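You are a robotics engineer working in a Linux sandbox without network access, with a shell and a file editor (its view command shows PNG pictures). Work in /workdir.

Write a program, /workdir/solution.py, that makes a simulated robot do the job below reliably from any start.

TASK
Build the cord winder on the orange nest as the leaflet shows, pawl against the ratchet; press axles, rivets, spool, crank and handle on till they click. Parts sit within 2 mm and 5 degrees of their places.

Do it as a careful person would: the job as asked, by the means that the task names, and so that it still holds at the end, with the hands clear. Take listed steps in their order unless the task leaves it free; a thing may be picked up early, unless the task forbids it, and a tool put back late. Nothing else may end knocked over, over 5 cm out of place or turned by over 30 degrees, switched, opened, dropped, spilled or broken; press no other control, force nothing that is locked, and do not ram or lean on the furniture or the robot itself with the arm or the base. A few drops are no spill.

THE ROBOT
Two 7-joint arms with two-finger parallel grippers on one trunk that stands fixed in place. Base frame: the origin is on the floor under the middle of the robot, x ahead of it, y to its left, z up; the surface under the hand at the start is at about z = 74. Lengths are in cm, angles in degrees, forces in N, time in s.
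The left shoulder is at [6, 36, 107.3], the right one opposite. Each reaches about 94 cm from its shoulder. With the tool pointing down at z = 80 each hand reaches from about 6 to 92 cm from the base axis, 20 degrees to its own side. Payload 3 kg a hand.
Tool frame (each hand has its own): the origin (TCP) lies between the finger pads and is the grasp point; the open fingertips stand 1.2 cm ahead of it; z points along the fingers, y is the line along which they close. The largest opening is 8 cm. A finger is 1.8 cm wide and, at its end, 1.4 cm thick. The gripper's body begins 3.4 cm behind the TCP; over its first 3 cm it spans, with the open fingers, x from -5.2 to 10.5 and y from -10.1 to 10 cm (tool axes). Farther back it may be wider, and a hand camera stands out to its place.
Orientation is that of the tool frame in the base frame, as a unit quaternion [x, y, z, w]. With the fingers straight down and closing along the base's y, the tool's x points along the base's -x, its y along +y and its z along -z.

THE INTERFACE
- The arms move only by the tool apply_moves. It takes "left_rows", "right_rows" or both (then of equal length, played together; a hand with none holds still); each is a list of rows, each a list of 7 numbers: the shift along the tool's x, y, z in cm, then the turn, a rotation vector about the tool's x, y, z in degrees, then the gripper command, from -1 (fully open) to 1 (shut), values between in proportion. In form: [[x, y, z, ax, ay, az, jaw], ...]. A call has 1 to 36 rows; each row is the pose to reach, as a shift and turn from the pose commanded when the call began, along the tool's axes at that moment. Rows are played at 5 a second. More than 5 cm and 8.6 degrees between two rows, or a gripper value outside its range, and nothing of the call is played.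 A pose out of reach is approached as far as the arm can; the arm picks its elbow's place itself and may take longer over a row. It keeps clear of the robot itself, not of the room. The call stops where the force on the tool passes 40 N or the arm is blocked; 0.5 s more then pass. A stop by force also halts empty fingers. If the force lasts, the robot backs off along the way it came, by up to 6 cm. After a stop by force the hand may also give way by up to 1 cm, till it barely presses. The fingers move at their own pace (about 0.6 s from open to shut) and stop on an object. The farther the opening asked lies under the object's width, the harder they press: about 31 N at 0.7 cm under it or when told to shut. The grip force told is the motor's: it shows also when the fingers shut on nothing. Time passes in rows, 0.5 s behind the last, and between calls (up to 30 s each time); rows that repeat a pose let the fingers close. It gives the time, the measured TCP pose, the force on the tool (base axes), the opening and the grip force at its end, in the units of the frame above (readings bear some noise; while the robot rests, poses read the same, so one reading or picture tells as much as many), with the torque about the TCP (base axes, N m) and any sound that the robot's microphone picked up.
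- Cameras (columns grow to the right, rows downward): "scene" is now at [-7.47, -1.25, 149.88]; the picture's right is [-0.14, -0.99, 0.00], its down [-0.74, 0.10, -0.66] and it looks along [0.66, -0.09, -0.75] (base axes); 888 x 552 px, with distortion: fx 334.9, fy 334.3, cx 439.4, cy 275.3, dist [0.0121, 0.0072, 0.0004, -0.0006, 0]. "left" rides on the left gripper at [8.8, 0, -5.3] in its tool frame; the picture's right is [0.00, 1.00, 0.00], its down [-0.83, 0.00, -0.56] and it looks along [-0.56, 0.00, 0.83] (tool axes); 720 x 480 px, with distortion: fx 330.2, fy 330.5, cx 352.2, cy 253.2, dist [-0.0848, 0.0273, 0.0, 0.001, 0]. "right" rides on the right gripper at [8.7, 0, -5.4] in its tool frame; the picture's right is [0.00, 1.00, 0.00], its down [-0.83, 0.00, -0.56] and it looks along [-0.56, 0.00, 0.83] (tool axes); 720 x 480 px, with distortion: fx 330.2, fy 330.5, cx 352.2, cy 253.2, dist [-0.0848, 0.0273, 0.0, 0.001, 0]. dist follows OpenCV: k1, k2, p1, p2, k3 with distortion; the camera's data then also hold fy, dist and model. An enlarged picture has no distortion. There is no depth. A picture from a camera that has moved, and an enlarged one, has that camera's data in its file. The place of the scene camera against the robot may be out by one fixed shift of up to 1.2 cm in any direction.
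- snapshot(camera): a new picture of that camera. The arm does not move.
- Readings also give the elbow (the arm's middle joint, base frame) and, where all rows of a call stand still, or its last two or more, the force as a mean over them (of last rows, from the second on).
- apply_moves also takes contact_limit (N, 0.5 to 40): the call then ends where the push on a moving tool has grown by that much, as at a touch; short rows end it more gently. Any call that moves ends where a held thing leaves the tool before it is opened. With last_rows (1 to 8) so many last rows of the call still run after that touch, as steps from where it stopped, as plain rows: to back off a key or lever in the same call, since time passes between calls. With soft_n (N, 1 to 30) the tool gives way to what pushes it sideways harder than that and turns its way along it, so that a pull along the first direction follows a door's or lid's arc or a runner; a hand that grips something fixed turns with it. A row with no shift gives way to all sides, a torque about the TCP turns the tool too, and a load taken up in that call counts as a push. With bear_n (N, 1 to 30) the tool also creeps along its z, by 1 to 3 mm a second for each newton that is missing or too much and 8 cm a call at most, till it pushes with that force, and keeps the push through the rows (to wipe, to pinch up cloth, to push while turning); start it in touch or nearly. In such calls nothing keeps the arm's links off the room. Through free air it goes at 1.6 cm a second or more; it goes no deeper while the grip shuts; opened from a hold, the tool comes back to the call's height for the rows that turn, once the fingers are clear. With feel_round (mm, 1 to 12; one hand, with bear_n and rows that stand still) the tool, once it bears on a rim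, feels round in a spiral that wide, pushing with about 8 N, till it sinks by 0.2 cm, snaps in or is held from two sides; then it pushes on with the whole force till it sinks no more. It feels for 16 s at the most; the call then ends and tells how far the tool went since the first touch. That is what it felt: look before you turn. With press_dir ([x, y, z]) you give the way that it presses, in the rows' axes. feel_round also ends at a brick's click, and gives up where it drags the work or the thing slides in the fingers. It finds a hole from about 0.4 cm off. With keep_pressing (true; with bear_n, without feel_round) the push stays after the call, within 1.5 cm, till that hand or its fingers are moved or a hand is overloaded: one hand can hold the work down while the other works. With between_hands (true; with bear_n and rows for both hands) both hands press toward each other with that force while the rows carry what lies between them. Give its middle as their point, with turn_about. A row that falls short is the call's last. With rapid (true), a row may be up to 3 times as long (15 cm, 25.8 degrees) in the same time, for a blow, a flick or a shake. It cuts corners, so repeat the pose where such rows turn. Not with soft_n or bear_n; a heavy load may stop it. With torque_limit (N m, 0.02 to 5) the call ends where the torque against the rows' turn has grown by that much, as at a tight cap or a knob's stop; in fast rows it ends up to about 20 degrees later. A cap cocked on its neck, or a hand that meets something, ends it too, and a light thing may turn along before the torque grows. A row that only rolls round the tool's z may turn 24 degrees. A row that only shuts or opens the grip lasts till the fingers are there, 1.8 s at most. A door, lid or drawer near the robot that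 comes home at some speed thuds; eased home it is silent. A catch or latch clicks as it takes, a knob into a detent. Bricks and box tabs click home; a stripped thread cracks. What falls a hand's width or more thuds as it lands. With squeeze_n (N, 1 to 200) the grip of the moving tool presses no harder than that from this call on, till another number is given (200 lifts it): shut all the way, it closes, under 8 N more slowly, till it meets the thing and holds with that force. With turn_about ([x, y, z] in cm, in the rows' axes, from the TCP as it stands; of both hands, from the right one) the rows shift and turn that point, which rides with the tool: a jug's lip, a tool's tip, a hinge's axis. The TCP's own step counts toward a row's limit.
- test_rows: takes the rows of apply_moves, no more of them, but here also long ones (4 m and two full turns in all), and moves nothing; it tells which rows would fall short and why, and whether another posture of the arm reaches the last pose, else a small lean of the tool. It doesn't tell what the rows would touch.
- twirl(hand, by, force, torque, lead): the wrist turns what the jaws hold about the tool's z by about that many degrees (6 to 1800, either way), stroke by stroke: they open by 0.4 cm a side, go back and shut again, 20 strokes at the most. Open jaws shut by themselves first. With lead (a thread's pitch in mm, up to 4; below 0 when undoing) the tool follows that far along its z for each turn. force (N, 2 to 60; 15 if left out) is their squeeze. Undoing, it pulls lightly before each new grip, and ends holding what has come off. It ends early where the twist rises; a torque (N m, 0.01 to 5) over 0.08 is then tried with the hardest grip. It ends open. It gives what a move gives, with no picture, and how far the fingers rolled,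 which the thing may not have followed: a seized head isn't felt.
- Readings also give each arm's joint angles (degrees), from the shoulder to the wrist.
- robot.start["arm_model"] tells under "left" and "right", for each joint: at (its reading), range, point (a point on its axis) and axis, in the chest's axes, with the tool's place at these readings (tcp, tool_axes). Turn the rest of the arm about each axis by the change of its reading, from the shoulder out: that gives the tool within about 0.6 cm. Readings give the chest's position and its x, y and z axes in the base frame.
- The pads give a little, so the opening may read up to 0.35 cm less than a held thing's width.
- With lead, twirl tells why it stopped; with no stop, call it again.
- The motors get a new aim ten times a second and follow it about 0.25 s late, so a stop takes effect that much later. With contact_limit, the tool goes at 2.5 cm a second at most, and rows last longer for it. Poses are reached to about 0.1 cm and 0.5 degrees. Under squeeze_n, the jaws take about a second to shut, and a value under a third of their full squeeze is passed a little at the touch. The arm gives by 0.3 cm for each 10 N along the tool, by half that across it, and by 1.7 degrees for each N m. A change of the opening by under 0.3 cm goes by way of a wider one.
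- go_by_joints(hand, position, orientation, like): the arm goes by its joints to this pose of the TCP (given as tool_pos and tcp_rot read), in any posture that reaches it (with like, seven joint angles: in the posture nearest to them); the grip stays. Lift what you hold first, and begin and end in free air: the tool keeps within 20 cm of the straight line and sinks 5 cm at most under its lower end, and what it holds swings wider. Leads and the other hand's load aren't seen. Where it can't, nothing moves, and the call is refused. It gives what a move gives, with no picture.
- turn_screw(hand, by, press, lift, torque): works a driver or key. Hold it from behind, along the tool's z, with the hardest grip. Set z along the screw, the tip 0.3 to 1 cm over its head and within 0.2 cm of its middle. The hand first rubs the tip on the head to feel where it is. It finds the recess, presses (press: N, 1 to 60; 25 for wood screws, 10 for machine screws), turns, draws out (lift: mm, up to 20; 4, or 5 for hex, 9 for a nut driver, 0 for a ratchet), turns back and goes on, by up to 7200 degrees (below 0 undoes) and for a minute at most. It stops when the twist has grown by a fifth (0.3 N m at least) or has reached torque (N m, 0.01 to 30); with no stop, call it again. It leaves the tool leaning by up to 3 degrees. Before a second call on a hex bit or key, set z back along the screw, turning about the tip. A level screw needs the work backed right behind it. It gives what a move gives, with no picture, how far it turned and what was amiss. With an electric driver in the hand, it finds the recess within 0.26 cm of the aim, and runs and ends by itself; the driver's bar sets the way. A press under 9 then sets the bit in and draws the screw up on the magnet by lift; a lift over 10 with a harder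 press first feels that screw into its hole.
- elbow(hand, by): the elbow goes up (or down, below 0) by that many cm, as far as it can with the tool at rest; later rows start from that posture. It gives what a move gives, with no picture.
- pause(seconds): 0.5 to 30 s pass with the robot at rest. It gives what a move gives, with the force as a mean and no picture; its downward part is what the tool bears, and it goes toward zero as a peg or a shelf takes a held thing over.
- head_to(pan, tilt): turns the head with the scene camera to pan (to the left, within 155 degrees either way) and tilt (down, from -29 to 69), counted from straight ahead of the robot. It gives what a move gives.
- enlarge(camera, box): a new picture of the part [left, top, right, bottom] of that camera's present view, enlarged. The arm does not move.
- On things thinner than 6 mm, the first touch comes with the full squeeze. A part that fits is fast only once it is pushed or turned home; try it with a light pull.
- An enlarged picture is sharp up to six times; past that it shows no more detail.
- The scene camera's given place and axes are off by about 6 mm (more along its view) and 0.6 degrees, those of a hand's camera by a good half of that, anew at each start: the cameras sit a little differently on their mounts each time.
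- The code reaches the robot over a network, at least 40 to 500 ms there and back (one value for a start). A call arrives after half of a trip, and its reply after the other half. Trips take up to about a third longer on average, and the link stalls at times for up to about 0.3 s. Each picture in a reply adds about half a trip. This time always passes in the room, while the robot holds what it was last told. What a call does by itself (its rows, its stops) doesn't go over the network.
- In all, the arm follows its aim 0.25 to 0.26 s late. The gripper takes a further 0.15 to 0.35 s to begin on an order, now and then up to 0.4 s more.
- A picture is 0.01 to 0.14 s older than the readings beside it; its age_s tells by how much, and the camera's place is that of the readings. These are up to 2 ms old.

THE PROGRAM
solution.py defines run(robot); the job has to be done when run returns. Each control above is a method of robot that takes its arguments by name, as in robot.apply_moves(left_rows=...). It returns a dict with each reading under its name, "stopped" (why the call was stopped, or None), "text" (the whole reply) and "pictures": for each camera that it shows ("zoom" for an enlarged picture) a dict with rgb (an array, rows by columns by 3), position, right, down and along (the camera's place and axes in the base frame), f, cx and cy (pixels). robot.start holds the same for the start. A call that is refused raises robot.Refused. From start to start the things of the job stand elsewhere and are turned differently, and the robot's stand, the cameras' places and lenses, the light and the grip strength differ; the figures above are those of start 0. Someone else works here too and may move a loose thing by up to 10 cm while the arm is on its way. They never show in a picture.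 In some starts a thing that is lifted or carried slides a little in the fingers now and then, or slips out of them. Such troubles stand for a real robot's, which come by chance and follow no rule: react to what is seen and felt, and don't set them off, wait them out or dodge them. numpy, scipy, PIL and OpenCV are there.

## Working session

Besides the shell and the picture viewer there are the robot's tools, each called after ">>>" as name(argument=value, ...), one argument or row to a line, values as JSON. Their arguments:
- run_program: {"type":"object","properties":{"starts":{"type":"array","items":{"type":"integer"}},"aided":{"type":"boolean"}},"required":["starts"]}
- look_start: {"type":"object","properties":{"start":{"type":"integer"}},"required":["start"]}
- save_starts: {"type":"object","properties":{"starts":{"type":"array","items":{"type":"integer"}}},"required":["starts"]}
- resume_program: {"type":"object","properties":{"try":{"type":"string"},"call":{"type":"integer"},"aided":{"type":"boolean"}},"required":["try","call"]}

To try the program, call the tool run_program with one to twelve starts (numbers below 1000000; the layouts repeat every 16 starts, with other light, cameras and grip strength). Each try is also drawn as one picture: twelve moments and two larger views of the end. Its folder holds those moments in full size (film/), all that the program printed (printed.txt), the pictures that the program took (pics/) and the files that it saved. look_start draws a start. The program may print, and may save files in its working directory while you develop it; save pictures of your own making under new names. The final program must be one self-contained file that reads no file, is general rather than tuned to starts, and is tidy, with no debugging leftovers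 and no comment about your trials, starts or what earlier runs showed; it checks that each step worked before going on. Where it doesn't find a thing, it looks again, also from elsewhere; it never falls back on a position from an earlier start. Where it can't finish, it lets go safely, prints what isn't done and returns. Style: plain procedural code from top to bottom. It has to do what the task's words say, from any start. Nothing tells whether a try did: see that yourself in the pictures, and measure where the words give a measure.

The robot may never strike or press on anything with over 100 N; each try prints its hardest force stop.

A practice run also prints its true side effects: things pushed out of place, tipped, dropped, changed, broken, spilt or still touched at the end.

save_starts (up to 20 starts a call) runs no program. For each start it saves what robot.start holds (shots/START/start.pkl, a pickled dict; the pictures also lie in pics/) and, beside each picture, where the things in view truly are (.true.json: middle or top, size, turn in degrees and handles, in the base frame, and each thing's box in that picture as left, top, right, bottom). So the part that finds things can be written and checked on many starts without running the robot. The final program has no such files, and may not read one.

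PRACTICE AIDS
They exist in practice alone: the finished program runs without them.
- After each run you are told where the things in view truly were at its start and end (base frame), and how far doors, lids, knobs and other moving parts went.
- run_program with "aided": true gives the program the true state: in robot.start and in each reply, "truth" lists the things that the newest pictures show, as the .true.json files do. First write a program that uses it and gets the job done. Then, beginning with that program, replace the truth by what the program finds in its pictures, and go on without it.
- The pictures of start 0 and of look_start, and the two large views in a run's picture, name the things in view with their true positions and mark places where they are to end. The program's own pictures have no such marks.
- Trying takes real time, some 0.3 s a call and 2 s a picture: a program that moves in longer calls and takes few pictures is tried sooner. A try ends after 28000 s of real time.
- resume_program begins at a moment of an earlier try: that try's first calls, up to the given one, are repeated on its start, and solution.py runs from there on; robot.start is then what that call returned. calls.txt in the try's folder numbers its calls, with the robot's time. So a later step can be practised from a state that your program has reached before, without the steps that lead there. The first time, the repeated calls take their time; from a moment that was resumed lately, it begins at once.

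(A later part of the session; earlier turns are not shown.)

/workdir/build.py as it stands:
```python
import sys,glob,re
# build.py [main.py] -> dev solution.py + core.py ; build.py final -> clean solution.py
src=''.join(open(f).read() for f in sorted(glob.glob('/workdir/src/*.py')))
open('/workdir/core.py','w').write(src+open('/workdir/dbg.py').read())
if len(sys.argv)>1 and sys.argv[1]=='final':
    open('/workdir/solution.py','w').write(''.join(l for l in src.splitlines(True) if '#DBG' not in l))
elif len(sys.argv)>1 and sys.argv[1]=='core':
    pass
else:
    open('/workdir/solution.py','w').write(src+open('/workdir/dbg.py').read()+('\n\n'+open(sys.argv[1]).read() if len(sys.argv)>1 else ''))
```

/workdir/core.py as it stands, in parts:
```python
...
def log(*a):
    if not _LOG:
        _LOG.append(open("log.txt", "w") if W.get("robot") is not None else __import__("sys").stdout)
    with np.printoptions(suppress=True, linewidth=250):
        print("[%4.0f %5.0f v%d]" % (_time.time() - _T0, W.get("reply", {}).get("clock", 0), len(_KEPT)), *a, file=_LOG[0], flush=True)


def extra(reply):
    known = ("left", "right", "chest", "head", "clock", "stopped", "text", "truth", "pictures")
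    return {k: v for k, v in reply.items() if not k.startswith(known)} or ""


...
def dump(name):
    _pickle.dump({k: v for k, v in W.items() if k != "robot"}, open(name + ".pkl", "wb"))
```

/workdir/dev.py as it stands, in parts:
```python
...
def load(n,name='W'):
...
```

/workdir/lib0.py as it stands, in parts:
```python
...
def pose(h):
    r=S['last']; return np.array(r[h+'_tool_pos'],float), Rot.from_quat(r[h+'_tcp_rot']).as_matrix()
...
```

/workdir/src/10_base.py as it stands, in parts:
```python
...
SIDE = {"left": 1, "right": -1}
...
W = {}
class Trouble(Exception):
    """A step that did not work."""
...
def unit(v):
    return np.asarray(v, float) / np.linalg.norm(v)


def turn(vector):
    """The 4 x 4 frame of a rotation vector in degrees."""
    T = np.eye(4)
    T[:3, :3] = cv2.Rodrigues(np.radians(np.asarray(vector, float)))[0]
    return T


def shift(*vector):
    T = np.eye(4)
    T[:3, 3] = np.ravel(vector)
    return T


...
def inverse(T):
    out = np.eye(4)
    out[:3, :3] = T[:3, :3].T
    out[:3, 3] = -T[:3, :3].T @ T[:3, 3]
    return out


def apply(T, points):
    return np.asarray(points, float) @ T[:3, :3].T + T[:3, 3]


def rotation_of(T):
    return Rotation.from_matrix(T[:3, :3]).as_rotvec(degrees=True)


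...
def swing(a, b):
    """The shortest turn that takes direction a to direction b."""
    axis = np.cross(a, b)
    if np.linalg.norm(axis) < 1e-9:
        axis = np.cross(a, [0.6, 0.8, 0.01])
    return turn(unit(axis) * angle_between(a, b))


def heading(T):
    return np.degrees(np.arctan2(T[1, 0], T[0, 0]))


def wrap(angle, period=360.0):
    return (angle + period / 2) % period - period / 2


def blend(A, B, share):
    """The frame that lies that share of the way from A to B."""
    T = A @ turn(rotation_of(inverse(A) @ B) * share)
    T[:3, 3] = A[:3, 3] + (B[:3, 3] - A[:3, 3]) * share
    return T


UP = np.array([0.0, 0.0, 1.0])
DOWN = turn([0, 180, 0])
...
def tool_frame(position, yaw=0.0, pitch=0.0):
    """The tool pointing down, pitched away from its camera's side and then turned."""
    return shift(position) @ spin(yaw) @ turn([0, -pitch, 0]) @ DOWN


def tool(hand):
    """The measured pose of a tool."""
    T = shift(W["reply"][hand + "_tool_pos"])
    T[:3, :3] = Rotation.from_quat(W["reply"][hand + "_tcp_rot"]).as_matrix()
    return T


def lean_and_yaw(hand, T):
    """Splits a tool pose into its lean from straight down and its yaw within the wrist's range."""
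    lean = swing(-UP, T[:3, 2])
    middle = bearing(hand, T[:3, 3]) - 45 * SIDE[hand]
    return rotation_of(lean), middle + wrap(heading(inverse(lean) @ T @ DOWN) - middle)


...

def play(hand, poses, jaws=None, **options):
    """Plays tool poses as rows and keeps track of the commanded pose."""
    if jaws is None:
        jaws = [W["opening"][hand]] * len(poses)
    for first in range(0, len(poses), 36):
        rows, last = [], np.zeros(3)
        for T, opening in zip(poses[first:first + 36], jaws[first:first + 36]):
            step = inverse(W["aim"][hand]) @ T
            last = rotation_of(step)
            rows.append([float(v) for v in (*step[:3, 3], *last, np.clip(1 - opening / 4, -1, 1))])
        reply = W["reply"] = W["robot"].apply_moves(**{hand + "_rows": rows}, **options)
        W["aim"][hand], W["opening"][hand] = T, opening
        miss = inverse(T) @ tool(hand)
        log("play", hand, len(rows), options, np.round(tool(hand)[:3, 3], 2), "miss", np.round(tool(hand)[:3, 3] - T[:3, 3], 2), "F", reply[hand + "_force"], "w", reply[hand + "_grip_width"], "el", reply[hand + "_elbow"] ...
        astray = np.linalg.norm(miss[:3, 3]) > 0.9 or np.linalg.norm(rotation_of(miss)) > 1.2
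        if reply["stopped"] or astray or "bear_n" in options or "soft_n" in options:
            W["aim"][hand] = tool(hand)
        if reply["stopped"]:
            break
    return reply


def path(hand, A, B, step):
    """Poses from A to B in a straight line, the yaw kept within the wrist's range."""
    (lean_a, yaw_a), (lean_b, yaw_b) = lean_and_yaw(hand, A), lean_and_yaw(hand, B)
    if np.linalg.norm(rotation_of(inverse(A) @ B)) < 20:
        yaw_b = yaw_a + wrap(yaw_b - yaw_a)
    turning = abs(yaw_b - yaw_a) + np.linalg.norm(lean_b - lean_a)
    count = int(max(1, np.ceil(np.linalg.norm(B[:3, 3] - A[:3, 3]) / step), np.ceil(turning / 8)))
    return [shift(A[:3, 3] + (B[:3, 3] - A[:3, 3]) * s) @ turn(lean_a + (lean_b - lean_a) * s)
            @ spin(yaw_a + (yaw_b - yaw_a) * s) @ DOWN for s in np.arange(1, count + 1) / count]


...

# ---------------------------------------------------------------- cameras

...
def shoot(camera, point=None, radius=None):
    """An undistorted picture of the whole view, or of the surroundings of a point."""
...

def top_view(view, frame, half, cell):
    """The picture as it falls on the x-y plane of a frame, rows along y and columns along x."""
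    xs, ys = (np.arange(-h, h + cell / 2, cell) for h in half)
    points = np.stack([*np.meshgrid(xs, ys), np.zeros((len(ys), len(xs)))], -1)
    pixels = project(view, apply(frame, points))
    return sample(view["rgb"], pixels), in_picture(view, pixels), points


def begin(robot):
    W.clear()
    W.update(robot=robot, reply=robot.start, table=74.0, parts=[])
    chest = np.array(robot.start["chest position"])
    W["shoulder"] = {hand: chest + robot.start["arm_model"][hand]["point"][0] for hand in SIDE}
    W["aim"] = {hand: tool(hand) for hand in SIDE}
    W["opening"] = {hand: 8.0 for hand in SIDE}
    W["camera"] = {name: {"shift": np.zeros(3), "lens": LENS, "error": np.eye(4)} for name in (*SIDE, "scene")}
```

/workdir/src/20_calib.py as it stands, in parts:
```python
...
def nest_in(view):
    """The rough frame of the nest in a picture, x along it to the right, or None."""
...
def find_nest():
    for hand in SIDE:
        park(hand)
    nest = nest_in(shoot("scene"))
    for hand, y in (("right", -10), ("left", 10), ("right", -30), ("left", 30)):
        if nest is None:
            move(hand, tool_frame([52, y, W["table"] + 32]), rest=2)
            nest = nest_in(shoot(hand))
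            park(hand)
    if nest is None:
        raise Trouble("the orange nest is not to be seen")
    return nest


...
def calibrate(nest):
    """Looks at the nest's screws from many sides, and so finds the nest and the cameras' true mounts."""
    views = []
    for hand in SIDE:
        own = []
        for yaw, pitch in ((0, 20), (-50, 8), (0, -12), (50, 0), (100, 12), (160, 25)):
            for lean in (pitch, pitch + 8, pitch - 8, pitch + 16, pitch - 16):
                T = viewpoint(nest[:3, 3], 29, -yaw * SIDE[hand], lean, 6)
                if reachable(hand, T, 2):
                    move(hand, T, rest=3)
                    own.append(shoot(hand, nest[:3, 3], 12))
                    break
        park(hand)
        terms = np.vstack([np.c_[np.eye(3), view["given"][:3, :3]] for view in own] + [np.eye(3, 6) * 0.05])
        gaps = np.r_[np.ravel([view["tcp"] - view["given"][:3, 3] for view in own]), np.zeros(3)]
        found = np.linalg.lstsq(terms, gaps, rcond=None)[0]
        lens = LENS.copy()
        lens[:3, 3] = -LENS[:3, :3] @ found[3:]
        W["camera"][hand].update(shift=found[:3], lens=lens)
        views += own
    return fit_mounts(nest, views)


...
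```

```bash
cd /workdir; python3 - <<'E'
s=open('src/10_base.py').read()
a=s.index('def lean_and_yaw'); b=s.index('def play(')
s=s[:a]+'''def arm_frames(hand, joints):
    """The tool's pose at some joint angles, and how each joint moves it."""
    model = W["arm"][hand]
    T, lines = shift(W["chest"]), []
    for angle, at, point, axis in zip(joints, model["at"], model["point"], model["axis"]):
        lines.append((apply(T, point), T[:3, :3] @ axis))
        step = turn(unit(axis) * (angle - at))
        step[:3, 3] = point - step[:3, :3] @ point
        T = T @ step
    end = shift(model["tcp"])
    end[:3, :3] = np.transpose(model["tool_axes"])
    T = T @ end
    points, axes = np.array(lines).transpose(1, 0, 2)
    return T, np.c_[np.radians(np.cross(axes, T[:3, 3] - points)), axes * 0.3].T


def posture(hand, T, margin=8.0):
    """Joint angles with the elbow up that reach a tool pose, or None."""
    away = T[:3, 3] - 20.7 * T[:3, 2] - W["shoulder"][hand]
    azimuth = np.degrees(np.arctan2(away[1], away[0]))
    roll = -45 + wrap(SIDE[hand] * (heading(swing(T[:3, 2], -UP) @ T @ DOWN) - azimuth) + 45)
    liked = np.array([-SIDE[hand] * azimuth, 20, 0, 105, 0, 55, roll])
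    weights = 1 / np.array([1, 0.1, 2, 0.1, 0.6, 0.1, 0.1])
    joints = liked.copy()
    for count in range(40):
        here, slopes = arm_frames(hand, joints)
        miss = np.r_[T[:3, 3] - here[:3, 3], rotation_of(T @ inverse(here)) * 0.3]
        if count > 5 and np.linalg.norm(miss) < 0.02:
            low, high = np.transpose(W["arm"][hand]["range"])
            joints[6] = -45 + wrap(joints[6] + 45)
            return joints if (joints > low + margin).all() and (joints < high - margin).all() else None
        pull = (liked - joints) * 0.5 * (count < 8)
        solve = (slopes * weights).T @ np.linalg.inv((slopes * weights) @ slopes.T + 1e-4 * np.eye(6))
        step = pull + solve @ (miss - slopes @ pull)
        joints += step * min(1, 25 / np.abs(step).max())
    return None


def reach_left(hand, T):
    """How much reach an arm has left at a tool pose, in cm."""
    flange = T[:3, 3] - 20.7 * T[:3, 2] - W["shoulder"][hand]
    across = flange - T[:3, 2] * (flange @ T[:3, 2])
    return 71.9 - np.linalg.norm(flange - 8.8 * unit(across))


def reachable(hand, T, spare=0.6):
    return reach_left(hand, T) > spare and posture(hand, T) is not None


'''+s[b:]
a=s.index('def path('); b=s.index('# ---------------------------------------------------------------- cameras')
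s=s[:a]+'''def line(A, B, step):
    """Poses from A to B in a straight line."""
    count = np.ceil(max(np.linalg.norm(B[:3, 3] - A[:3, 3]) / step, np.linalg.norm(rotation_of(inverse(A) @ B)) / 8, 1))
    return [blend(A, B, share) for share in np.arange(1, count + 1) / count]


def move(hand, *stations, step=4.5, rest=0, **options):
    """Moves a tool through the given poses in straight lines."""
    poses = [W["aim"][hand]]
    for T in stations:
        poses += line(poses[-1], T, step)
    return play(hand, poses[1:] + [poses[-1]] * rest, **options)


def travel(hand, T, depth=0):
    """Takes a tool through free air by the joints, which also puts the elbow back on top."""
    start, end = np.array(W["reply"][hand + "_joint angles"]), posture(hand, T, 3)
    if end is None:
        raise Trouble("a pose is out of reach")
    here, middle = tool(hand), arm_frames(hand, (start + end) / 2)[0]
    between = (here[:3, 3] + T[:3, 3]) / 2
    if depth < 2 and (middle[2, 3] < min(here[2, 3], T[2, 3]) - 1 or np.linalg.norm(middle[:3, 3] - between) > 6):
        middle[:3, 3] = between
        if posture(hand, middle, 3) is not None:
            travel(hand, middle, depth + 1)
            return travel(hand, T, depth + 1)
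    try:
        W["reply"] = W["robot"].go_by_joints(hand=hand, position=T[:3, 3].tolist(), like=end.tolist(),
                                             orientation=Rotation.from_matrix(T[:3, :3]).as_quat().tolist())
    except W["robot"].Refused as refusal:
        raise Trouble(f"a way was refused: {refusal}")
    log("travel", hand, np.round(tool(hand)[:3, 3], 2), "miss", np.round(tool(hand)[:3, 3] - T[:3, 3], 2), "like", np.round(end), W["reply"][hand + "_joint angles"], W["reply"]["stopped"] or "", extra(W["reply"]))  #DBG
    W["aim"][hand] = tool(hand) if W["reply"]["stopped"] else T
    if W["reply"]["stopped"]:
        raise Trouble("the arm was stopped on its way")


def wait(seconds=0.5):
    W["reply"] = W["robot"].pause(seconds=seconds)


def park(hand):
    """Takes a hand out of the way, to its own side."""
    home = tool_frame([44, 38 * SIDE[hand], W["table"] + 30])
    if np.linalg.norm(W["aim"][hand][:3, 3] - home[:3, 3]) > 2:
        travel(hand, home)


'''+s[b:]
s=s.replace('''    chest = np.array(robot.start["chest position"])
    W["shoulder"] = {hand: chest + robot.start["arm_model"][hand]["point"][0] for hand in SIDE}
''','''    W.update(chest=np.array(robot.start["chest position"]), arm=robot.start["arm_model"])
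    W["shoulder"] = {hand: W["chest"] + W["arm"][hand]["point"][0] for hand in SIDE}
''')
s=s.replace('''        rows, last = [], np.zeros(3)''','''        rows = []''').replace('''            last = rotation_of(step)
''','').replace('*last, np.clip','*rotation_of(step), np.clip')
s=s.replace('''"el", reply[hand + "_elbow"], reply[hand + "_joint angles"], ''','')
s=s.replace('''def top_view(''','''def look(hand, T, point=None, radius=None):
    """Takes a picture from a tool pose."""
    travel(hand, T)
    wait()
    return shoot(hand, point, radius)


def top_view(''')
open('src/10_base.py','w').write(s)
s=open('src/20_calib.py').read()
s=s.replace('''            move(hand, tool_frame([52, y, W["table"] + 32]), rest=2)
            nest = nest_in(shoot(hand))
''','''            nest = nest_in(look(hand, tool_frame([52, y, W["table"] + 32])))
''').replace('''                    move(hand, T, rest=3)
                    own.append(shoot(hand, nest[:3, 3], 12))
''','''                    own.append(look(hand, T, nest[:3, 3], 12))
''')
open('src/20_calib.py','w').write(s)
E
cat > m_survey.py <<'E'
def run(robot):
    begin(robot)
    nest = find_nest()
    nest = W["nest"] = calibrate(nest)
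    log("nest", nest[:3,3], heading(nest))
    W["n0"] = len(_KEPT)
    for hand in SIDE:
        s = SIDE[hand]
        for dx, dy, yaw, pitch in ((-20, 32, 0, 0), (-20, 10, 0, 0), (0, 10, 0, 0), (0, 32, 0, 0), (12, 32, 180, -12), (12, 10, 180, -12), (-6, 10, 180, -12), (-6, 32, 180, -12)):
            p = nest[:3, 3] + [dx, dy * s, 22]
            T = tool_frame(p, -yaw * s, pitch)
            while not reachable(hand, T, 2) and T[0, 3] > 40:
                T[0, 3] -= 1
            look(hand, T)
        park(hand)
    dump("W")
E
python3 build.py m_survey.py; python3 -c "
from dev import *
import types,time
r=types.SimpleNamespace(start=pickle.load(open('shots/0/start.pkl','rb'))); begin(r)
for h in SIDE:
  for p,yaw,pi in [([60,0,80],0,0),([60,0,80],180,-30),([60,0,80],90,0),([60,0,80],-90,0),([60,0,80],135,0),([60,0,80],-135,0),([84,0,76],0,25),([40,0,95],0,30),([50,0,95],90*-SIDE[h],90),([50,0,95],90*SIDE[h],-90),([50,0,95],90*SIDE[h],-45)]:
    t=time.time(); T=tool_frame(p,yaw,pi); print(h,p,yaw,pi,posture(h,T),round(reach_left(h,T),1),round(time.time()-t,3))
"
```

```text
left [60, 0, 80] 0 0 [ 33.691  39.454   0.001 103.619   0.004  36.926  33.686] 15.4 0.008
left [60, 0, 80] 180 -30 [ 52.434  39.44  -22.152 114.883 -48.743   5.403 -94.278] 21.8 0.009
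left [60, 0, 80] 90 0 None 15.4 0.006
left [60, 0, 80] -90 0 [ 33.691  39.455   0.001 103.616   0.004  36.928 -56.314] 15.4 0.007
left [60, 0, 80] 135 0 [  33.693   39.454    0.001  103.618    0.004   36.927 -191.313] 15.4 0.006
left [60, 0, 80] -135 0 [  33.692   39.456    0.001  103.615    0.004   36.928 -101.313] 15.4 0.006
left [84, 0, 76] 0 25 [ 27.813  82.442  -4.538  36.865 -11.131  38.982  35.419] 0.2 0.006
left [40, 0, 95] 0 30 [ 50.481  -2.202  -2.454 145.261 -55.78   26.805  96.582] 37.1 0.008
left [50, 0, 95] -90 90 [  16.746   20.853    4.124  133.116  108.035   79.862 -155.798] 32.0 0.008
left [50, 0, 95] 90 -90 [ 16.747  20.851   4.124 133.12  108.036  79.863  24.201] 32.0 0.007
left [50, 0, 95] 90 -45 [ 29.342   9.049   4.713 131.717  75.709  36.546  60.756] 31.3 0.006
right [60, 0, 80] 0 0 [ 33.674  39.445  -0.002 103.657  -0.002  36.895  33.678] 15.4 0.006
right [60, 0, 80] 180 -30 [ 52.433  39.444 -22.19  114.898 -48.809   5.365 -94.218] 21.8 0.009
right [60, 0, 80] 90 0 [ 33.674  39.445  -0.002 103.657  -0.002  36.895 -56.322] 15.4 0.006
right [60, 0, 80] -90 0 None 15.4 0.006
right [60, 0, 80] 135 0 [  33.674   39.445   -0.002  103.657   -0.002   36.895 -101.322] 15.4 0.006
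right [60, 0, 80] -135 0 [  33.674   39.445   -0.002  103.657   -0.002   36.895 -191.322] 15.4 0.006
right [84, 0, 76] 0 25 [ 27.803  82.418  -4.544  36.945 -11.133  38.921  35.419] 0.3 0.006
right [40, 0, 95] 0 30 [ 50.448  -2.225  -2.456 145.292 -55.816  26.785  96.6  ] 37.1 0.006
right [50, 0, 95] 90 90 [  16.725   20.839    4.12   133.147  108.018   79.881 -155.814] 32.0 0.008
right [50, 0, 95] -90 -90 [ 16.725  20.839   4.12  133.147 108.018  79.881  24.186] 32.0 0.007
right [50, 0, 95] -90 -45 [ 29.324   9.033   4.709 131.75   75.719  36.556  60.731] 31.3 0.007
```

>>> run_program(
  starts=[0,1,2,3,4,5,6,7],
  aided=true,
)

```text
start 0: the program ran to its end; ended at 118 s after 94 calls; force stops 0; side effects: none; picture: runs/011_start0/film.png
truly, at the start (base frame, cm): white gear case middle [75.5, 9.6, 75.7], turned -104.0 degrees; clear gear cover middle [75.2, -14.7, 75.3], turned 114.0 degrees; blue drive gear middle [61.5, -4.6, 77.0], turned -58.0 degrees; green idler gear middle [63.2, -24.5, 75.8], turned 115.0 degrees; yellow ratchet gear middle [56.6, -36.9, 76.4], turned -129.0 degrees; long black pawl middle [65.0, 23.7, 75.9], turned -92.0 degrees; brass spacer middle [49.9, 11.7, 74.4], turned -148.0 degrees; brass spacer middle [57.9, 4.8, 75.6], turned -85.0 degrees; steel axle middle [52.2, 7.3, 75.7], turned -171.0 degrees; steel axle middle [77.0, 22.5, 75.7], turned 107.0 degrees; steel axle middle [73.2, 27.4, 75.7], turned -6.0 degrees; steel axle middle [50.8, -5.2, 75.7], turned -164.0 degrees; black push rivet middle [68.2, 28.8, 74.9], turned 39.0 degrees; black push rivet middle [45.3, 19.4, 74.9], turned -146.0 degrees; black push rivet middle [57.1, -14.4, 74.9], turned 73.0 degrees; black push rivet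 middle [45.6, 27.7, 74.9], turned 61.0 degrees
truly, at the end (base frame, cm): white gear case middle [75.5, 9.6, 75.7], turned -104.0 degrees; clear gear cover middle [75.2, -14.7, 75.3], turned 114.0 degrees; blue drive gear middle [61.5, -4.6, 77.0], turned -58.0 degrees; green idler gear middle [63.2, -24.5, 75.8], turned 115.0 degrees; yellow ratchet gear middle [56.6, -36.9, 76.4], turned -129.0 degrees; long black pawl middle [65.0, 23.7, 75.9], turned -92.0 degrees; brass spacer middle [49.9, 11.7, 74.4], turned -148.0 degrees; brass spacer middle [57.9, 4.8, 75.6], turned -85.0 degrees; steel axle middle [52.2, 7.3, 75.7], turned -171.0 degrees; steel axle middle [77.0, 22.5, 75.7], turned 107.0 degrees; steel axle middle [73.2, 27.4, 75.7], turned -6.0 degrees; steel axle middle [50.8, -5.2, 75.7], turned -164.0 degrees; black push rivet middle [68.2, 28.8, 74.9], turned 39.0 degrees; black push rivet middle [45.3, 19.4, 74.9], turned -146.0 degrees; black push rivet middle [57.1, -14.4, 74.9], turned 73.0 degrees; black push rivet middle [45.6, 27.7, 74.9], turned 61.0 degrees

start 1: the program ran to its end; ended at 128 s after 95 calls; force stops 0; side effects: none; picture: runs/011_start1/film.png
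truly, at the start (base frame, cm): white gear case middle [75.0, 9.9, 75.7], turned -86.0 degrees; clear gear cover middle [77.7, -8.2, 75.3], turned 90.0 degrees; blue drive gear middle [47.7, 5.0, 75.8], turned -37.0 degrees; green idler gear middle [60.8, -2.0, 75.8], turned 148.0 degrees; yellow ratchet gear middle [63.7, -20.6, 77.0], turned -158.0 degrees; long black pawl middle [61.0, 23.9, 75.9], turned -151.0 degrees; brass spacer middle [67.4, 18.6, 75.6], turned -145.0 degrees; brass spacer middle [57.0, 5.0, 75.6], turned 134.0 degrees; steel axle middle [67.3, 10.5, 75.7], turned 162.0 degrees; steel axle middle [77.5, 24.8, 75.7], turned 161.0 degrees; steel axle middle [66.4, -10.2, 75.7], turned -86.0 degrees; steel axle middle [71.2, 36.6, 75.7], turned 49.0 degrees; black push rivet middle [79.4, 30.3, 74.9], turned -12.0 degrees; black push rivet middle [62.4, -9.6, 74.9], turned 75.0 degrees; black push rivet middle [66.7, 7.1, 74.9], turned 74.0 degrees; black push rivet middle [45.4, 14.2, 74.9], turned -169.0 degrees
truly, at the end (base frame, cm): white gear case middle [75.0, 9.9, 75.7], turned -86.0 degrees; clear gear cover middle [77.7, -8.2, 75.3], turned 90.0 degrees; blue drive gear middle [47.7, 5.0, 75.8], turned -37.0 degrees; green idler gear middle [60.8, -2.0, 75.8], turned 148.0 degrees; yellow ratchet gear middle [63.7, -20.6, 77.0], turned -158.0 degrees; long black pawl middle [61.0, 23.9, 75.9], turned -151.0 degrees; brass spacer middle [67.4, 18.6, 75.6], turned -145.0 degrees; brass spacer middle [57.0, 5.0, 75.6], turned 134.0 degrees; steel axle middle [67.3, 10.5, 75.7], turned 162.0 degrees; steel axle middle [77.5, 24.8, 75.7], turned 161.0 degrees; steel axle middle [66.4, -10.2, 75.7], turned -86.0 degrees; steel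 axle middle [71.2, 36.6, 75.7], turned 49.0 degrees; black push rivet middle [79.4, 30.3, 74.9], turned -12.0 degrees; black push rivet middle [62.4, -9.6, 74.9], turned 75.0 degrees; black push rivet middle [66.7, 7.1, 74.9], turned 74.0 degrees; black push rivet middle [45.4, 14.2, 74.9], turned -169.0 degrees

start 2: the program ran to its end; ended at 125 s after 95 calls; force stops 0; side effects: none; picture: runs/011_start2/film.png
truly, at the start (base frame, cm): white gear case middle [81.6, 10.4, 75.7], turned -80.0 degrees; clear gear cover middle [82.8, -11.1, 75.3], turned -91.0 degrees; blue drive gear middle [77.5, -28.4, 75.8], turned 3.0 degrees; green idler gear middle [47.6, -1.5, 74.6], turned 2.0 degrees; yellow ratchet gear middle [69.7, -24.9, 77.0], turned -119.0 degrees; long black pawl middle [69.9, 26.7, 75.9], turned 27.0 degrees; brass spacer middle [49.6, 5.2, 74.4], turned 135.0 degrees; brass spacer middle [52.9, -7.6, 74.4], turned 3.0 degrees; steel axle middle [50.0, 26.2, 75.7], turned 10.0 degrees; steel axle middle [57.4, 1.4, 75.7], turned -7.0 degrees; steel axle middle [56.1, 10.5, 75.7], turned 115.0 degrees; steel axle middle [79.9, 25.8, 75.7], turned -81.0 degrees; black push rivet middle [60.4, -10.7, 74.9], turned 154.0 degrees; black push rivet middle [56.4, 4.7, 74.9], turned 4.0 degrees; black push rivet middle [87.4, 32.8, 74.9], turned -176.0 degrees; black push rivet middle [46.4, 3.6, 74.9], turned 83.0 degrees
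truly, at the end (base frame, cm): white gear case middle [81.6, 10.4, 75.7], turned -80.0 degrees; clear gear cover middle [82.8, -11.1, 75.3], turned -91.0 degrees; blue drive gear middle [77.5, -28.4, 75.8], turned 3.0 degrees; green idler gear middle [47.6, -1.5, 74.6], turned 2.0 degrees; yellow ratchet gear middle [69.7, -24.9, 77.0], turned -119.0 degrees; long black pawl middle [69.9, 26.7, 75.9], turned 27.0 degrees; brass spacer middle [49.6, 5.2, 74.4], turned 135.0 degrees; brass spacer middle [52.9, -7.6, 74.4], turned 3.0 degrees; steel axle middle [50.0, 26.2, 75.7], turned 10.0 degrees; steel axle middle [57.4, 1.4, 75.7], turned -7.0 degrees; steel axle middle [56.1, 10.5, 75.7], turned 115.0 degrees; steel axle middle [79.9, 25.8, 75.7], turned -81.0 degrees; black push rivet middle [60.4, -10.7, 74.9], turned 154.0 degrees; black push rivet middle [56.4, 4.7, 74.9], turned 4.0 degrees; black push rivet middle [87.4, 32.8, 74.9], turned -176.0 degrees; black push rivet middle [46.4, 3.6, 74.9], turned 83.0 degrees

start 3: the program ran to its end; ended at 149 s after 94 calls; force stops 0; side effects: none; picture: runs/011_start3/film.png
truly, at the start (base frame, cm): white gear case middle [75.1, 7.1, 75.7], turned -91.0 degrees; clear gear cover middle [73.1, -17.8, 75.3], turned -81.0 degrees; blue drive gear middle [49.2, -2.8, 75.8], turned -63.0 degrees; green idler gear middle [60.8, -1.8, 75.8], turned 25.0 degrees; yellow ratchet gear middle [58.1, -15.5, 76.5], turned -3.0 degrees; long black pawl middle [65.2, 20.0, 75.9], turned 102.0 degrees; brass spacer middle [57.0, -8.6, 75.6], turned -15.0 degrees; brass spacer middle [47.0, -17.0, 74.4], turned -168.0 degrees; steel axle middle [77.4, 17.4, 75.7], turned -16.0 degrees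; steel axle middle [48.6, 32.9, 75.7], turned 93.0 degrees; steel axle middle [38.7, 18.3, 75.7], turned -6.0 degrees; steel axle middle [63.7, 8.2, 75.7], turned -113.0 degrees; black push rivet middle [77.7, 30.8, 74.9], turned 31.0 degrees; black push rivet middle [71.7, 22.5, 74.9], turned -136.0 degrees; black push rivet middle [49.9, 13.2, 74.9], turned 115.0 degrees; black push rivet middle [68.5, -2.2, 74.9], turned -80.0 degrees
truly, at the end (base frame, cm): white gear case middle [75.1, 7.1, 75.7], turned -91.0 degrees; clear gear cover middle [73.1, -17.8, 75.3], turned -81.0 degrees; blue drive gear middle [49.2, -2.8, 75.8], turned -63.0 degrees; green idler gear middle [60.8, -1.8, 75.8], turned 25.0 degrees; yellow ratchet gear middle [58.1, -15.5, 76.5], turned -3.0 degrees; long black pawl middle [65.2, 20.0, 75.9], turned 102.0 degrees; brass spacer middle [57.0, -8.6, 75.6], turned -15.0 degrees; brass spacer middle [47.0, -17.0, 74.4], turned -168.0 degrees; steel axle middle [77.4, 17.4, 75.7], turned -16.0 degrees; steel axle middle [48.6, 32.9, 75.7], turned 93.0 degrees; steel axle middle [38.7, 18.3, 75.7], turned -6.0 degrees; steel axle middle [63.7, 8.2, 75.7], turned -113.0 degrees; black push rivet middle [77.7, 30.8, 74.9], turned 31.0 degrees; black push rivet middle [71.7, 22.5, 74.9], turned -136.0 degrees; black push rivet middle [49.9, 13.2, 74.9], turned 115.0 degrees; black push rivet middle [68.5, -2.2, 74.9], turned -80.0 degrees

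start 4: the program crashed; ended at 62 s after 41 calls; force stops 0; side effects: none; picture: runs/011_start4/film.png
truly, at the start (base frame, cm): white gear case middle [86.9, 5.6, 75.7], turned 78.0 degrees; clear gear cover middle [85.9, -17.6, 75.3], turned -88.0 degrees; blue drive gear middle [60.3, -35.6, 76.4], turned -70.0 degrees; green idler gear middle [57.8, -9.2, 74.6], turned 165.0 degrees; yellow ratchet gear middle [62.8, -18.2, 76.5], turned 16.0 degrees; long black pawl middle [71.5, 25.4, 74.7], turned 167.0 degrees; brass spacer middle [69.9, 14.5, 75.6], turned -23.0 degrees; brass spacer middle [74.0, 14.8, 75.6], turned -134.0 degrees; steel axle middle [84.4, 27.8, 75.7], turned -120.0 degrees; steel axle middle [67.0, 25.3, 74.4], turned -179.0 degrees; steel axle middle [83.0, -5.9, 75.7], turned -142.0 degrees; steel axle middle [86.4, 22.0, 75.7], turned -74.0 degrees; black push rivet middle [82.9, 22.1, 74.9], turned 13.0 degrees; black push rivet middle [58.9, 9.7, 74.9], turned -129.0 degrees; black push rivet middle [50.3, 8.6, 74.9], turned -72.0 degrees; black push rivet middle [51.0, -10.2, 74.9], turned -171.0 degrees
truly, at the end (base frame, cm): white gear case middle [86.9, 5.6, 75.7], turned 78.0 degrees; clear gear cover middle [85.9, -17.6, 75.3], turned -88.0 degrees; blue drive gear middle [60.3, -35.6, 76.4], turned -70.0 degrees; green idler gear middle [57.8, -9.2, 74.6], turned 165.0 degrees; yellow ratchet gear middle [62.8, -18.2, 76.5], turned 16.0 degrees; long black pawl middle [71.5, 25.4, 74.7], turned 167.0 degrees; brass spacer middle [69.9, 14.5, 75.6], turned -23.0 degrees; brass spacer middle [74.0, 14.8, 75.6], turned -134.0 degrees; steel axle middle [84.4, 27.8, 75.7], turned -120.0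 degrees; steel axle middle [67.0, 25.3, 74.4], turned -179.0 degrees; steel axle middle [83.0, -5.9, 75.7], turned -142.0 degrees; steel axle middle [86.4, 22.0, 75.7], turned -74.0 degrees; black push rivet middle [82.9, 22.1, 74.9], turned 13.0 degrees; black push rivet middle [58.9, 9.7, 74.9], turned -129.0 degrees; black push rivet middle [50.3, 8.6, 74.9], turned -72.0 degrees; black push rivet middle [51.0, -10.2, 74.9], turned -171.0 degrees
Traceback (most recent call last):
  File "solution.py", line 451, in run
    nest = W["nest"] = calibrate(nest)
                       ~~~~~~~~~^^^^^^
  File "solution.py", line 393, in calibrate
    return fit_mounts(nest, views)
  File "solution.py", line 413, in fit_mounts
    raise Trouble("the nest's screws are not to be seen")
<run_path>.Trouble: the nest's screws are not to be seen

start 5: the program ran to its end; ended at 146 s after 91 calls; force stops 0; side effects: none; picture: runs/011_start5/film.png
truly, at the start (base frame, cm): white gear case middle [80.9, 21.7, 75.7], turned -87.0 degrees; clear gear cover middle [78.6, -26.5, 75.3], turned 87.0 degrees; blue drive gear middle [56.9, -9.8, 75.8], turned 113.0 degrees; green idler gear middle [52.3, -2.8, 74.6], turned 96.0 degrees; yellow ratchet gear middle [55.5, -17.6, 75.8], turned 34.0 degrees; long black pawl middle [51.6, 31.0, 74.7], turned -48.0 degrees; brass spacer middle [55.0, 13.2, 74.4], turned -119.0 degrees; brass spacer middle [64.3, 2.0, 75.6], turned -86.0 degrees; steel axle middle [51.8, 10.3, 75.7], turned -158.0 degrees; steel axle middle [72.0, 14.3, 75.7], turned 139.0 degrees; steel axle middle [71.3, 0.1, 74.4], turned 90.0 degrees; steel axle middle [80.2, 35.6, 75.7], turned -7.0 degrees; black push rivet middle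 [69.8, 11.3, 74.9], turned 166.0 degrees; black push rivet middle [78.8, 2.2, 74.9], turned 14.0 degrees; black push rivet middle [42.9, 16.1, 74.9], turned -163.0 degrees; black push rivet middle [64.0, 35.9, 74.9], turned 145.0 degrees
truly, at the end (base frame, cm): white gear case middle [80.9, 21.7, 75.7], turned -87.0 degrees; clear gear cover middle [78.6, -26.5, 75.3], turned 87.0 degrees; blue drive gear middle [56.9, -9.8, 75.8], turned 113.0 degrees; green idler gear middle [52.3, -2.8, 74.6], turned 96.0 degrees; yellow ratchet gear middle [55.5, -17.6, 75.8], turned 34.0 degrees; long black pawl middle [51.6, 31.0, 74.7], turned -48.0 degrees; brass spacer middle [55.0, 13.2, 74.4], turned -119.0 degrees; brass spacer middle [64.3, 2.0, 75.6], turned -86.0 degrees; steel axle middle [51.8, 10.3, 75.7], turned -158.0 degrees; steel axle middle [72.0, 14.3, 75.7], turned 139.0 degrees; steel axle middle [71.3, 0.1, 74.4], turned 90.0 degrees; steel axle middle [80.2, 35.6, 75.7], turned -7.0 degrees; black push rivet middle [69.8, 11.3, 74.9], turned 166.0 degrees; black push rivet middle [78.8, 2.2, 74.9], turned 14.0 degrees; black push rivet middle [42.9, 16.1, 74.9], turned -163.0 degrees; black push rivet middle [64.0, 35.9, 74.9], turned 145.0 degrees

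start 6: the program ran to its end; ended at 117 s after 91 calls; force stops 0; side effects: none; picture: runs/011_start6/film.png
truly, at the start (base frame, cm): white gear case middle [72.1, -7.9, 75.7], turned 91.0 degrees; clear gear cover middle [81.4, -20.1, 75.3], turned -82.0 degrees; blue drive gear middle [55.4, -24.6, 75.8], turned 19.0 degrees; green idler gear middle [54.4, -38.9, 74.6], turned 74.0 degrees; yellow ratchet gear middle [63.1, -13.1, 77.0], turned -23.0 degrees; long black pawl middle [51.2, 24.5, 74.7], turned -52.0 degrees; brass spacer middle [62.6, 26.2, 74.4], turned 56.0 degrees; brass spacer middle [72.0, 15.7, 75.6], turned 99.0 degrees; steel axle middle [84.4, -6.6, 75.7], turned -101.0 degrees; steel axle middle [76.9, 12.3, 75.7], turned -107.0 degrees; steel axle middle [55.2, -7.7, 75.7], turned -16.0 degrees; steel axle middle [60.5, -20.5, 74.9], turned 27.0 degrees; black push rivet middle [82.5, -3.2, 74.9], turned -104.0 degrees; black push rivet middle [56.8, 10.0, 74.9], turned 20.0 degrees; black push rivet middle [80.7, 12.0, 74.9], turned 71.0 degrees; black push rivet middle [72.7, 24.2, 74.9], turned -21.0 degrees
truly, at the end (base frame, cm): white gear case middle [72.1, -7.9, 75.7], turned 91.0 degrees; clear gear cover middle [81.4, -20.1, 75.3], turned -82.0 degrees; blue drive gear middle [55.4, -24.6, 75.8], turned 19.0 degrees; green idler gear middle [54.4, -38.9, 74.6], turned 74.0 degrees; yellow ratchet gear middle [63.1, -13.1, 77.0], turned -23.0 degrees; long black pawl middle [51.2, 24.5, 74.7], turned -52.0 degrees; brass spacer middle [62.6, 26.2, 74.4], turned 56.0 degrees; brass spacer middle [72.0, 15.7, 75.6], turned 99.0 degrees; steel axle middle [84.4, -6.6, 75.7], turned -101.0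 degrees; steel axle middle [76.9, 12.3, 75.7], turned -107.0 degrees; steel axle middle [55.2, -7.7, 75.7], turned -16.0 degrees; steel axle middle [60.5, -20.5, 74.9], turned 27.0 degrees; black push rivet middle [82.5, -3.2, 74.9], turned -104.0 degrees; black push rivet middle [56.8, 10.0, 74.9], turned 20.0 degrees; black push rivet middle [80.7, 12.0, 74.9], turned 71.0 degrees; black push rivet middle [72.7, 24.2, 74.9], turned -21.0 degrees

start 7: the program ran to its end; ended at 121 s after 94 calls; force stops 0; side effects: none; picture: runs/011_start7/film.png
truly, at the start (base frame, cm): white gear case middle [76.5, 8.7, 75.7], turned -87.0 degrees; clear gear cover middle [74.4, -22.1, 75.3], turned -99.0 degrees; blue drive gear middle [57.8, -39.1, 77.0], turned -48.0 degrees; green idler gear middle [59.2, -13.8, 75.8], turned -84.0 degrees; yellow ratchet gear middle [58.8, -6.6, 77.0], turned -3.0 degrees; long black pawl middle [61.2, 25.8, 74.7], turned 95.0 degrees; brass spacer middle [44.5, 21.4, 74.4], turned 139.0 degrees; brass spacer middle [57.3, 13.4, 75.6], turned 8.0 degrees; steel axle middle [76.6, 27.1, 75.7], turned 76.0 degrees; steel axle middle [48.1, -6.4, 75.7], turned 24.0 degrees; steel axle middle [72.2, 10.8, 74.9], turned 95.0 degrees; steel axle middle [59.0, 2.3, 75.7], turned -72.0 degrees; black push rivet middle [63.2, 4.2, 74.9], turned -37.0 degrees; black push rivet middle [52.4, -3.6, 74.9], turned 107.0 degrees; black push rivet middle [48.7, -13.9, 74.9], turned 68.0 degrees; black push rivet middle [65.3, -5.2, 74.9], turned 110.0 degrees
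truly, at the end (base frame, cm): white gear case middle [76.5, 8.7, 75.7], turned -87.0 degrees; clear gear cover middle [74.4, -22.1, 75.3], turned -99.0 degrees; blue drive gear middle [57.8, -39.1, 77.0], turned -48.0 degrees; green idler gear middle [59.2, -13.8, 75.8], turned -84.0 degrees; yellow ratchet gear middle [58.8, -6.6, 77.0], turned -3.0 degrees; long black pawl middle [61.2, 25.8, 74.7], turned 95.0 degrees; brass spacer middle [44.5, 21.4, 74.4], turned 139.0 degrees; brass spacer middle [57.3, 13.4, 75.6], turned 8.0 degrees; steel axle middle [76.6, 27.1, 75.7], turned 76.0 degrees; steel axle middle [48.1, -6.4, 75.7], turned 24.0 degrees; steel axle middle [72.2, 10.8, 74.9], turned 95.0 degrees; steel axle middle [59.0, 2.3, 75.7], turned -72.0 degrees; black push rivet middle [63.2, 4.2, 74.9], turned -37.0 degrees; black push rivet middle [52.4, -3.6, 74.9], turned 107.0 degrees; black push rivet middle [48.7, -13.9, 74.9], turned 68.0 degrees; black push rivet middle [65.3, -5.2, 74.9], turned 110.0 degrees
```

```bash
cd /workdir; for d in $(ls -d runs/*|tail -8); do echo $d; cat $d/printed.txt | tail -3; grep -v "travel" $d/log.txt | tail -2| cut -c1-170;  tail -1 $d/log.txt | cut -c1-20; done; grep travel $d/log.txt | cut -c1-170 | head -12
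```

```text
runs/011_start0
[  35    54 v13] calib 47 rms mm 0.119 [ 0.004  0.587  0.652 -0.039  0.036  0.057 -0.282  0.104 -0.644  0.203  0.023 -0.184  0.922  0.009  0.066 -0.03 ]
[  35    54 v13] nest [59.02235953 -3.49070998 75.2659111 ] -90.0296686740458
[  71   118 v29] tra
runs/011_start1
[  35    60 v13] calib 47 rms mm 0.164 [ 0.    -0.169 -0.212 -0.384 -0.015  0.093  0.219  0.248  0.427  0.117  0.493  0.164  1.007  0.366  0.018 -0.066]
[  35    60 v13] nest [59.0070693   1.46572271 75.21809521] -90.06617455283227
[  84   128 v29] tra
runs/011_start2
[  35    59 v13] calib 40 rms mm 0.144 [-0.446 -0.051  0.562 -0.058  0.484  0.263  0.146 -0.401 -0.129 -0.054  0.35   0.238  0.118 -0.601  0.03  -0.824]
[  35    59 v13] nest [63.96027729  1.50843253 75.23032841] -90.00545042698586
[  72   125 v29] tra
runs/011_start3
[  39    69 v13] calib 47 rms mm 0.105 [-0.184 -0.05  -0.11  -0.481  0.113  0.256 -0.086  0.159 -0.42   0.181  0.213 -0.354  1.99   0.704  0.009  0.094]
[  39    69 v13] nest [58.99014952 -3.49565754 75.20915388] -89.90589800342586
[  89   149 v29] tra
runs/011_start4
  File "solution.py", line 413, in fit_mounts
    raise Trouble("the nest's screws are not to be seen")
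<run_path>.Trouble: the nest's screws are not to be seen
[  32    62 v12] tra
runs/011_start5
[  35    64 v12] calib 43 rms mm 0.126 [ 0.195 -0.065 -0.327  0.15   0.262 -0.473  0.291 -0.372  0.505 -0.045 -0.396 -0.278 -1.889 -0.379  0.038  0.354]
[  35    64 v12] nest [64.01136297  1.52094469 75.23844952] -89.64636246227208
[  88   146 v28] tra
runs/011_start6
[  32    51 v12] calib 42 rms mm 0.117 [ 0.23   0.03  -0.428 -0.106  0.513 -0.272  0.187 -0.023 -0.348  0.196  0.35   0.405  1.329 -0.4    0.022 -0.8  ]
[  32    51 v12] nest [64.00566357 -8.50234757 75.22165199] -89.9183904883656
[  69   117 v28] tra
runs/011_start7
[  34    57 v13] calib 47 rms mm 0.157 [-0.778  0.223 -0.589 -0.154  0.21  -0.145 -0.281  0.467  1.114 -0.085  0.107 -0.114  1.044  0.191  0.054  0.319]
[  34    57 v13] nest [59.04380552 -8.50901259 75.25421123] -89.68137730340557
[  81   121 v29] tra
[   1     2 v0] travel left [ 44.01  37.99 103.98] miss [ 0.01 -0.01 -0.02] like [ -3. -27.   0. 151.   0.  56.  -3.] [-2.9, -27.5, -0.1, 151.2, 0.0, 56.3, -3.0]  
[   1     4 v0] travel right [ 43.96 -37.96 104.01] miss [-0.04  0.04  0.01] like [ -3. -27.  -0. 151.   0.  56.  -3.] [-2.7, -27.5, -0.2, 151.2, -0.4, 56.3, -2.7]  
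[   4     6 v1] travel left [45.21 14.62 98.2 ] miss [ 0.03 -0.04 -0.04] like [ 31. -12.   0. 147. -16.  41.  45.] [29.8, -11.6, 1.2, 147.3, -15.7, 41.0, 44.5]  
[   5     8 v1] travel left [46.34 -8.63 92.52] miss [-0.    0.07  0.01] like [ 53.  16.  -4. 124. -29.  30.  74.] [52.6, 16.2, -3.3, 124.0, -29.4, 30.0, 73.9]  
[   6    11 v2] travel left [ 53.01 -14.61  94.59] miss [0.03 0.07 0.03] like [ 50.  33.  -1.  90.  -8.  58. 103.] [50.4, 32.8, -1.9, 90.3, -8.1, 58.4, 103.5]  
[   9    15 v3] travel left [57.33 -8.69 96.09] miss [0.04 0.01 0.03] like [38. 35.  1. 83.  7. 72. 36.] [36.4, 35.0, 3.5, 83.0, 5.9, 71.4, 37.1]  
[  11    18 v4] travel left [54.76 -4.88 95.5 ] miss [-0.   -0.04  0.04] like [ 40.  22.  -0. 106.  -0.  52. -10.] [40.4, 22.0, -0.5, 106.3, 0.2, 51.5, -10.1]  
[  13    22 v5] travel left [59.58  0.25 93.96] miss [-0.01 -0.05 -0.01] like [ 30.  23.   2. 109.  15.  45. -79.] [29.4, 23.1, 2.4, 108.4, 14.4, 45.3, -78.2]  
[  15    25 v6] travel left [65.65 -5.86 94.4 ] miss [-0.    0.06 -0.02] like [  32.   44.    1.   71.    7.   70. -129.] [32.0, 43.6, 1.9, 71.4, 6.2, 70.6, -128.9]  
[  17    29 v7] travel left [54.81 16.09 99.17] miss [-0.02  0.02 -0.04] like [ 21.   3.   0. 126.   4.  53. -61.] [22.5, 3.2, -1.2, 126.5, 4.2, 52.8, -61.1]  
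[  18    31 v7] travel left [ 43.95  37.98 103.98] miss [-0.05 -0.02 -0.02] like [ -3. -27.   0. 151.   0.  56.  -3.] [-2.9, -27.6, 0.0, 151.3, -0.2, 56.3, -2.6]  
[  19    34 v7] travel right [46.37 -8.67 92.54] miss [0.03 0.03 0.03] like [ 35.  -0.  -2. 148. -36.  18.  66.] [31.0, -0.1, 1.8, 148.1, -35.8, 18.3, 65.7]  
```

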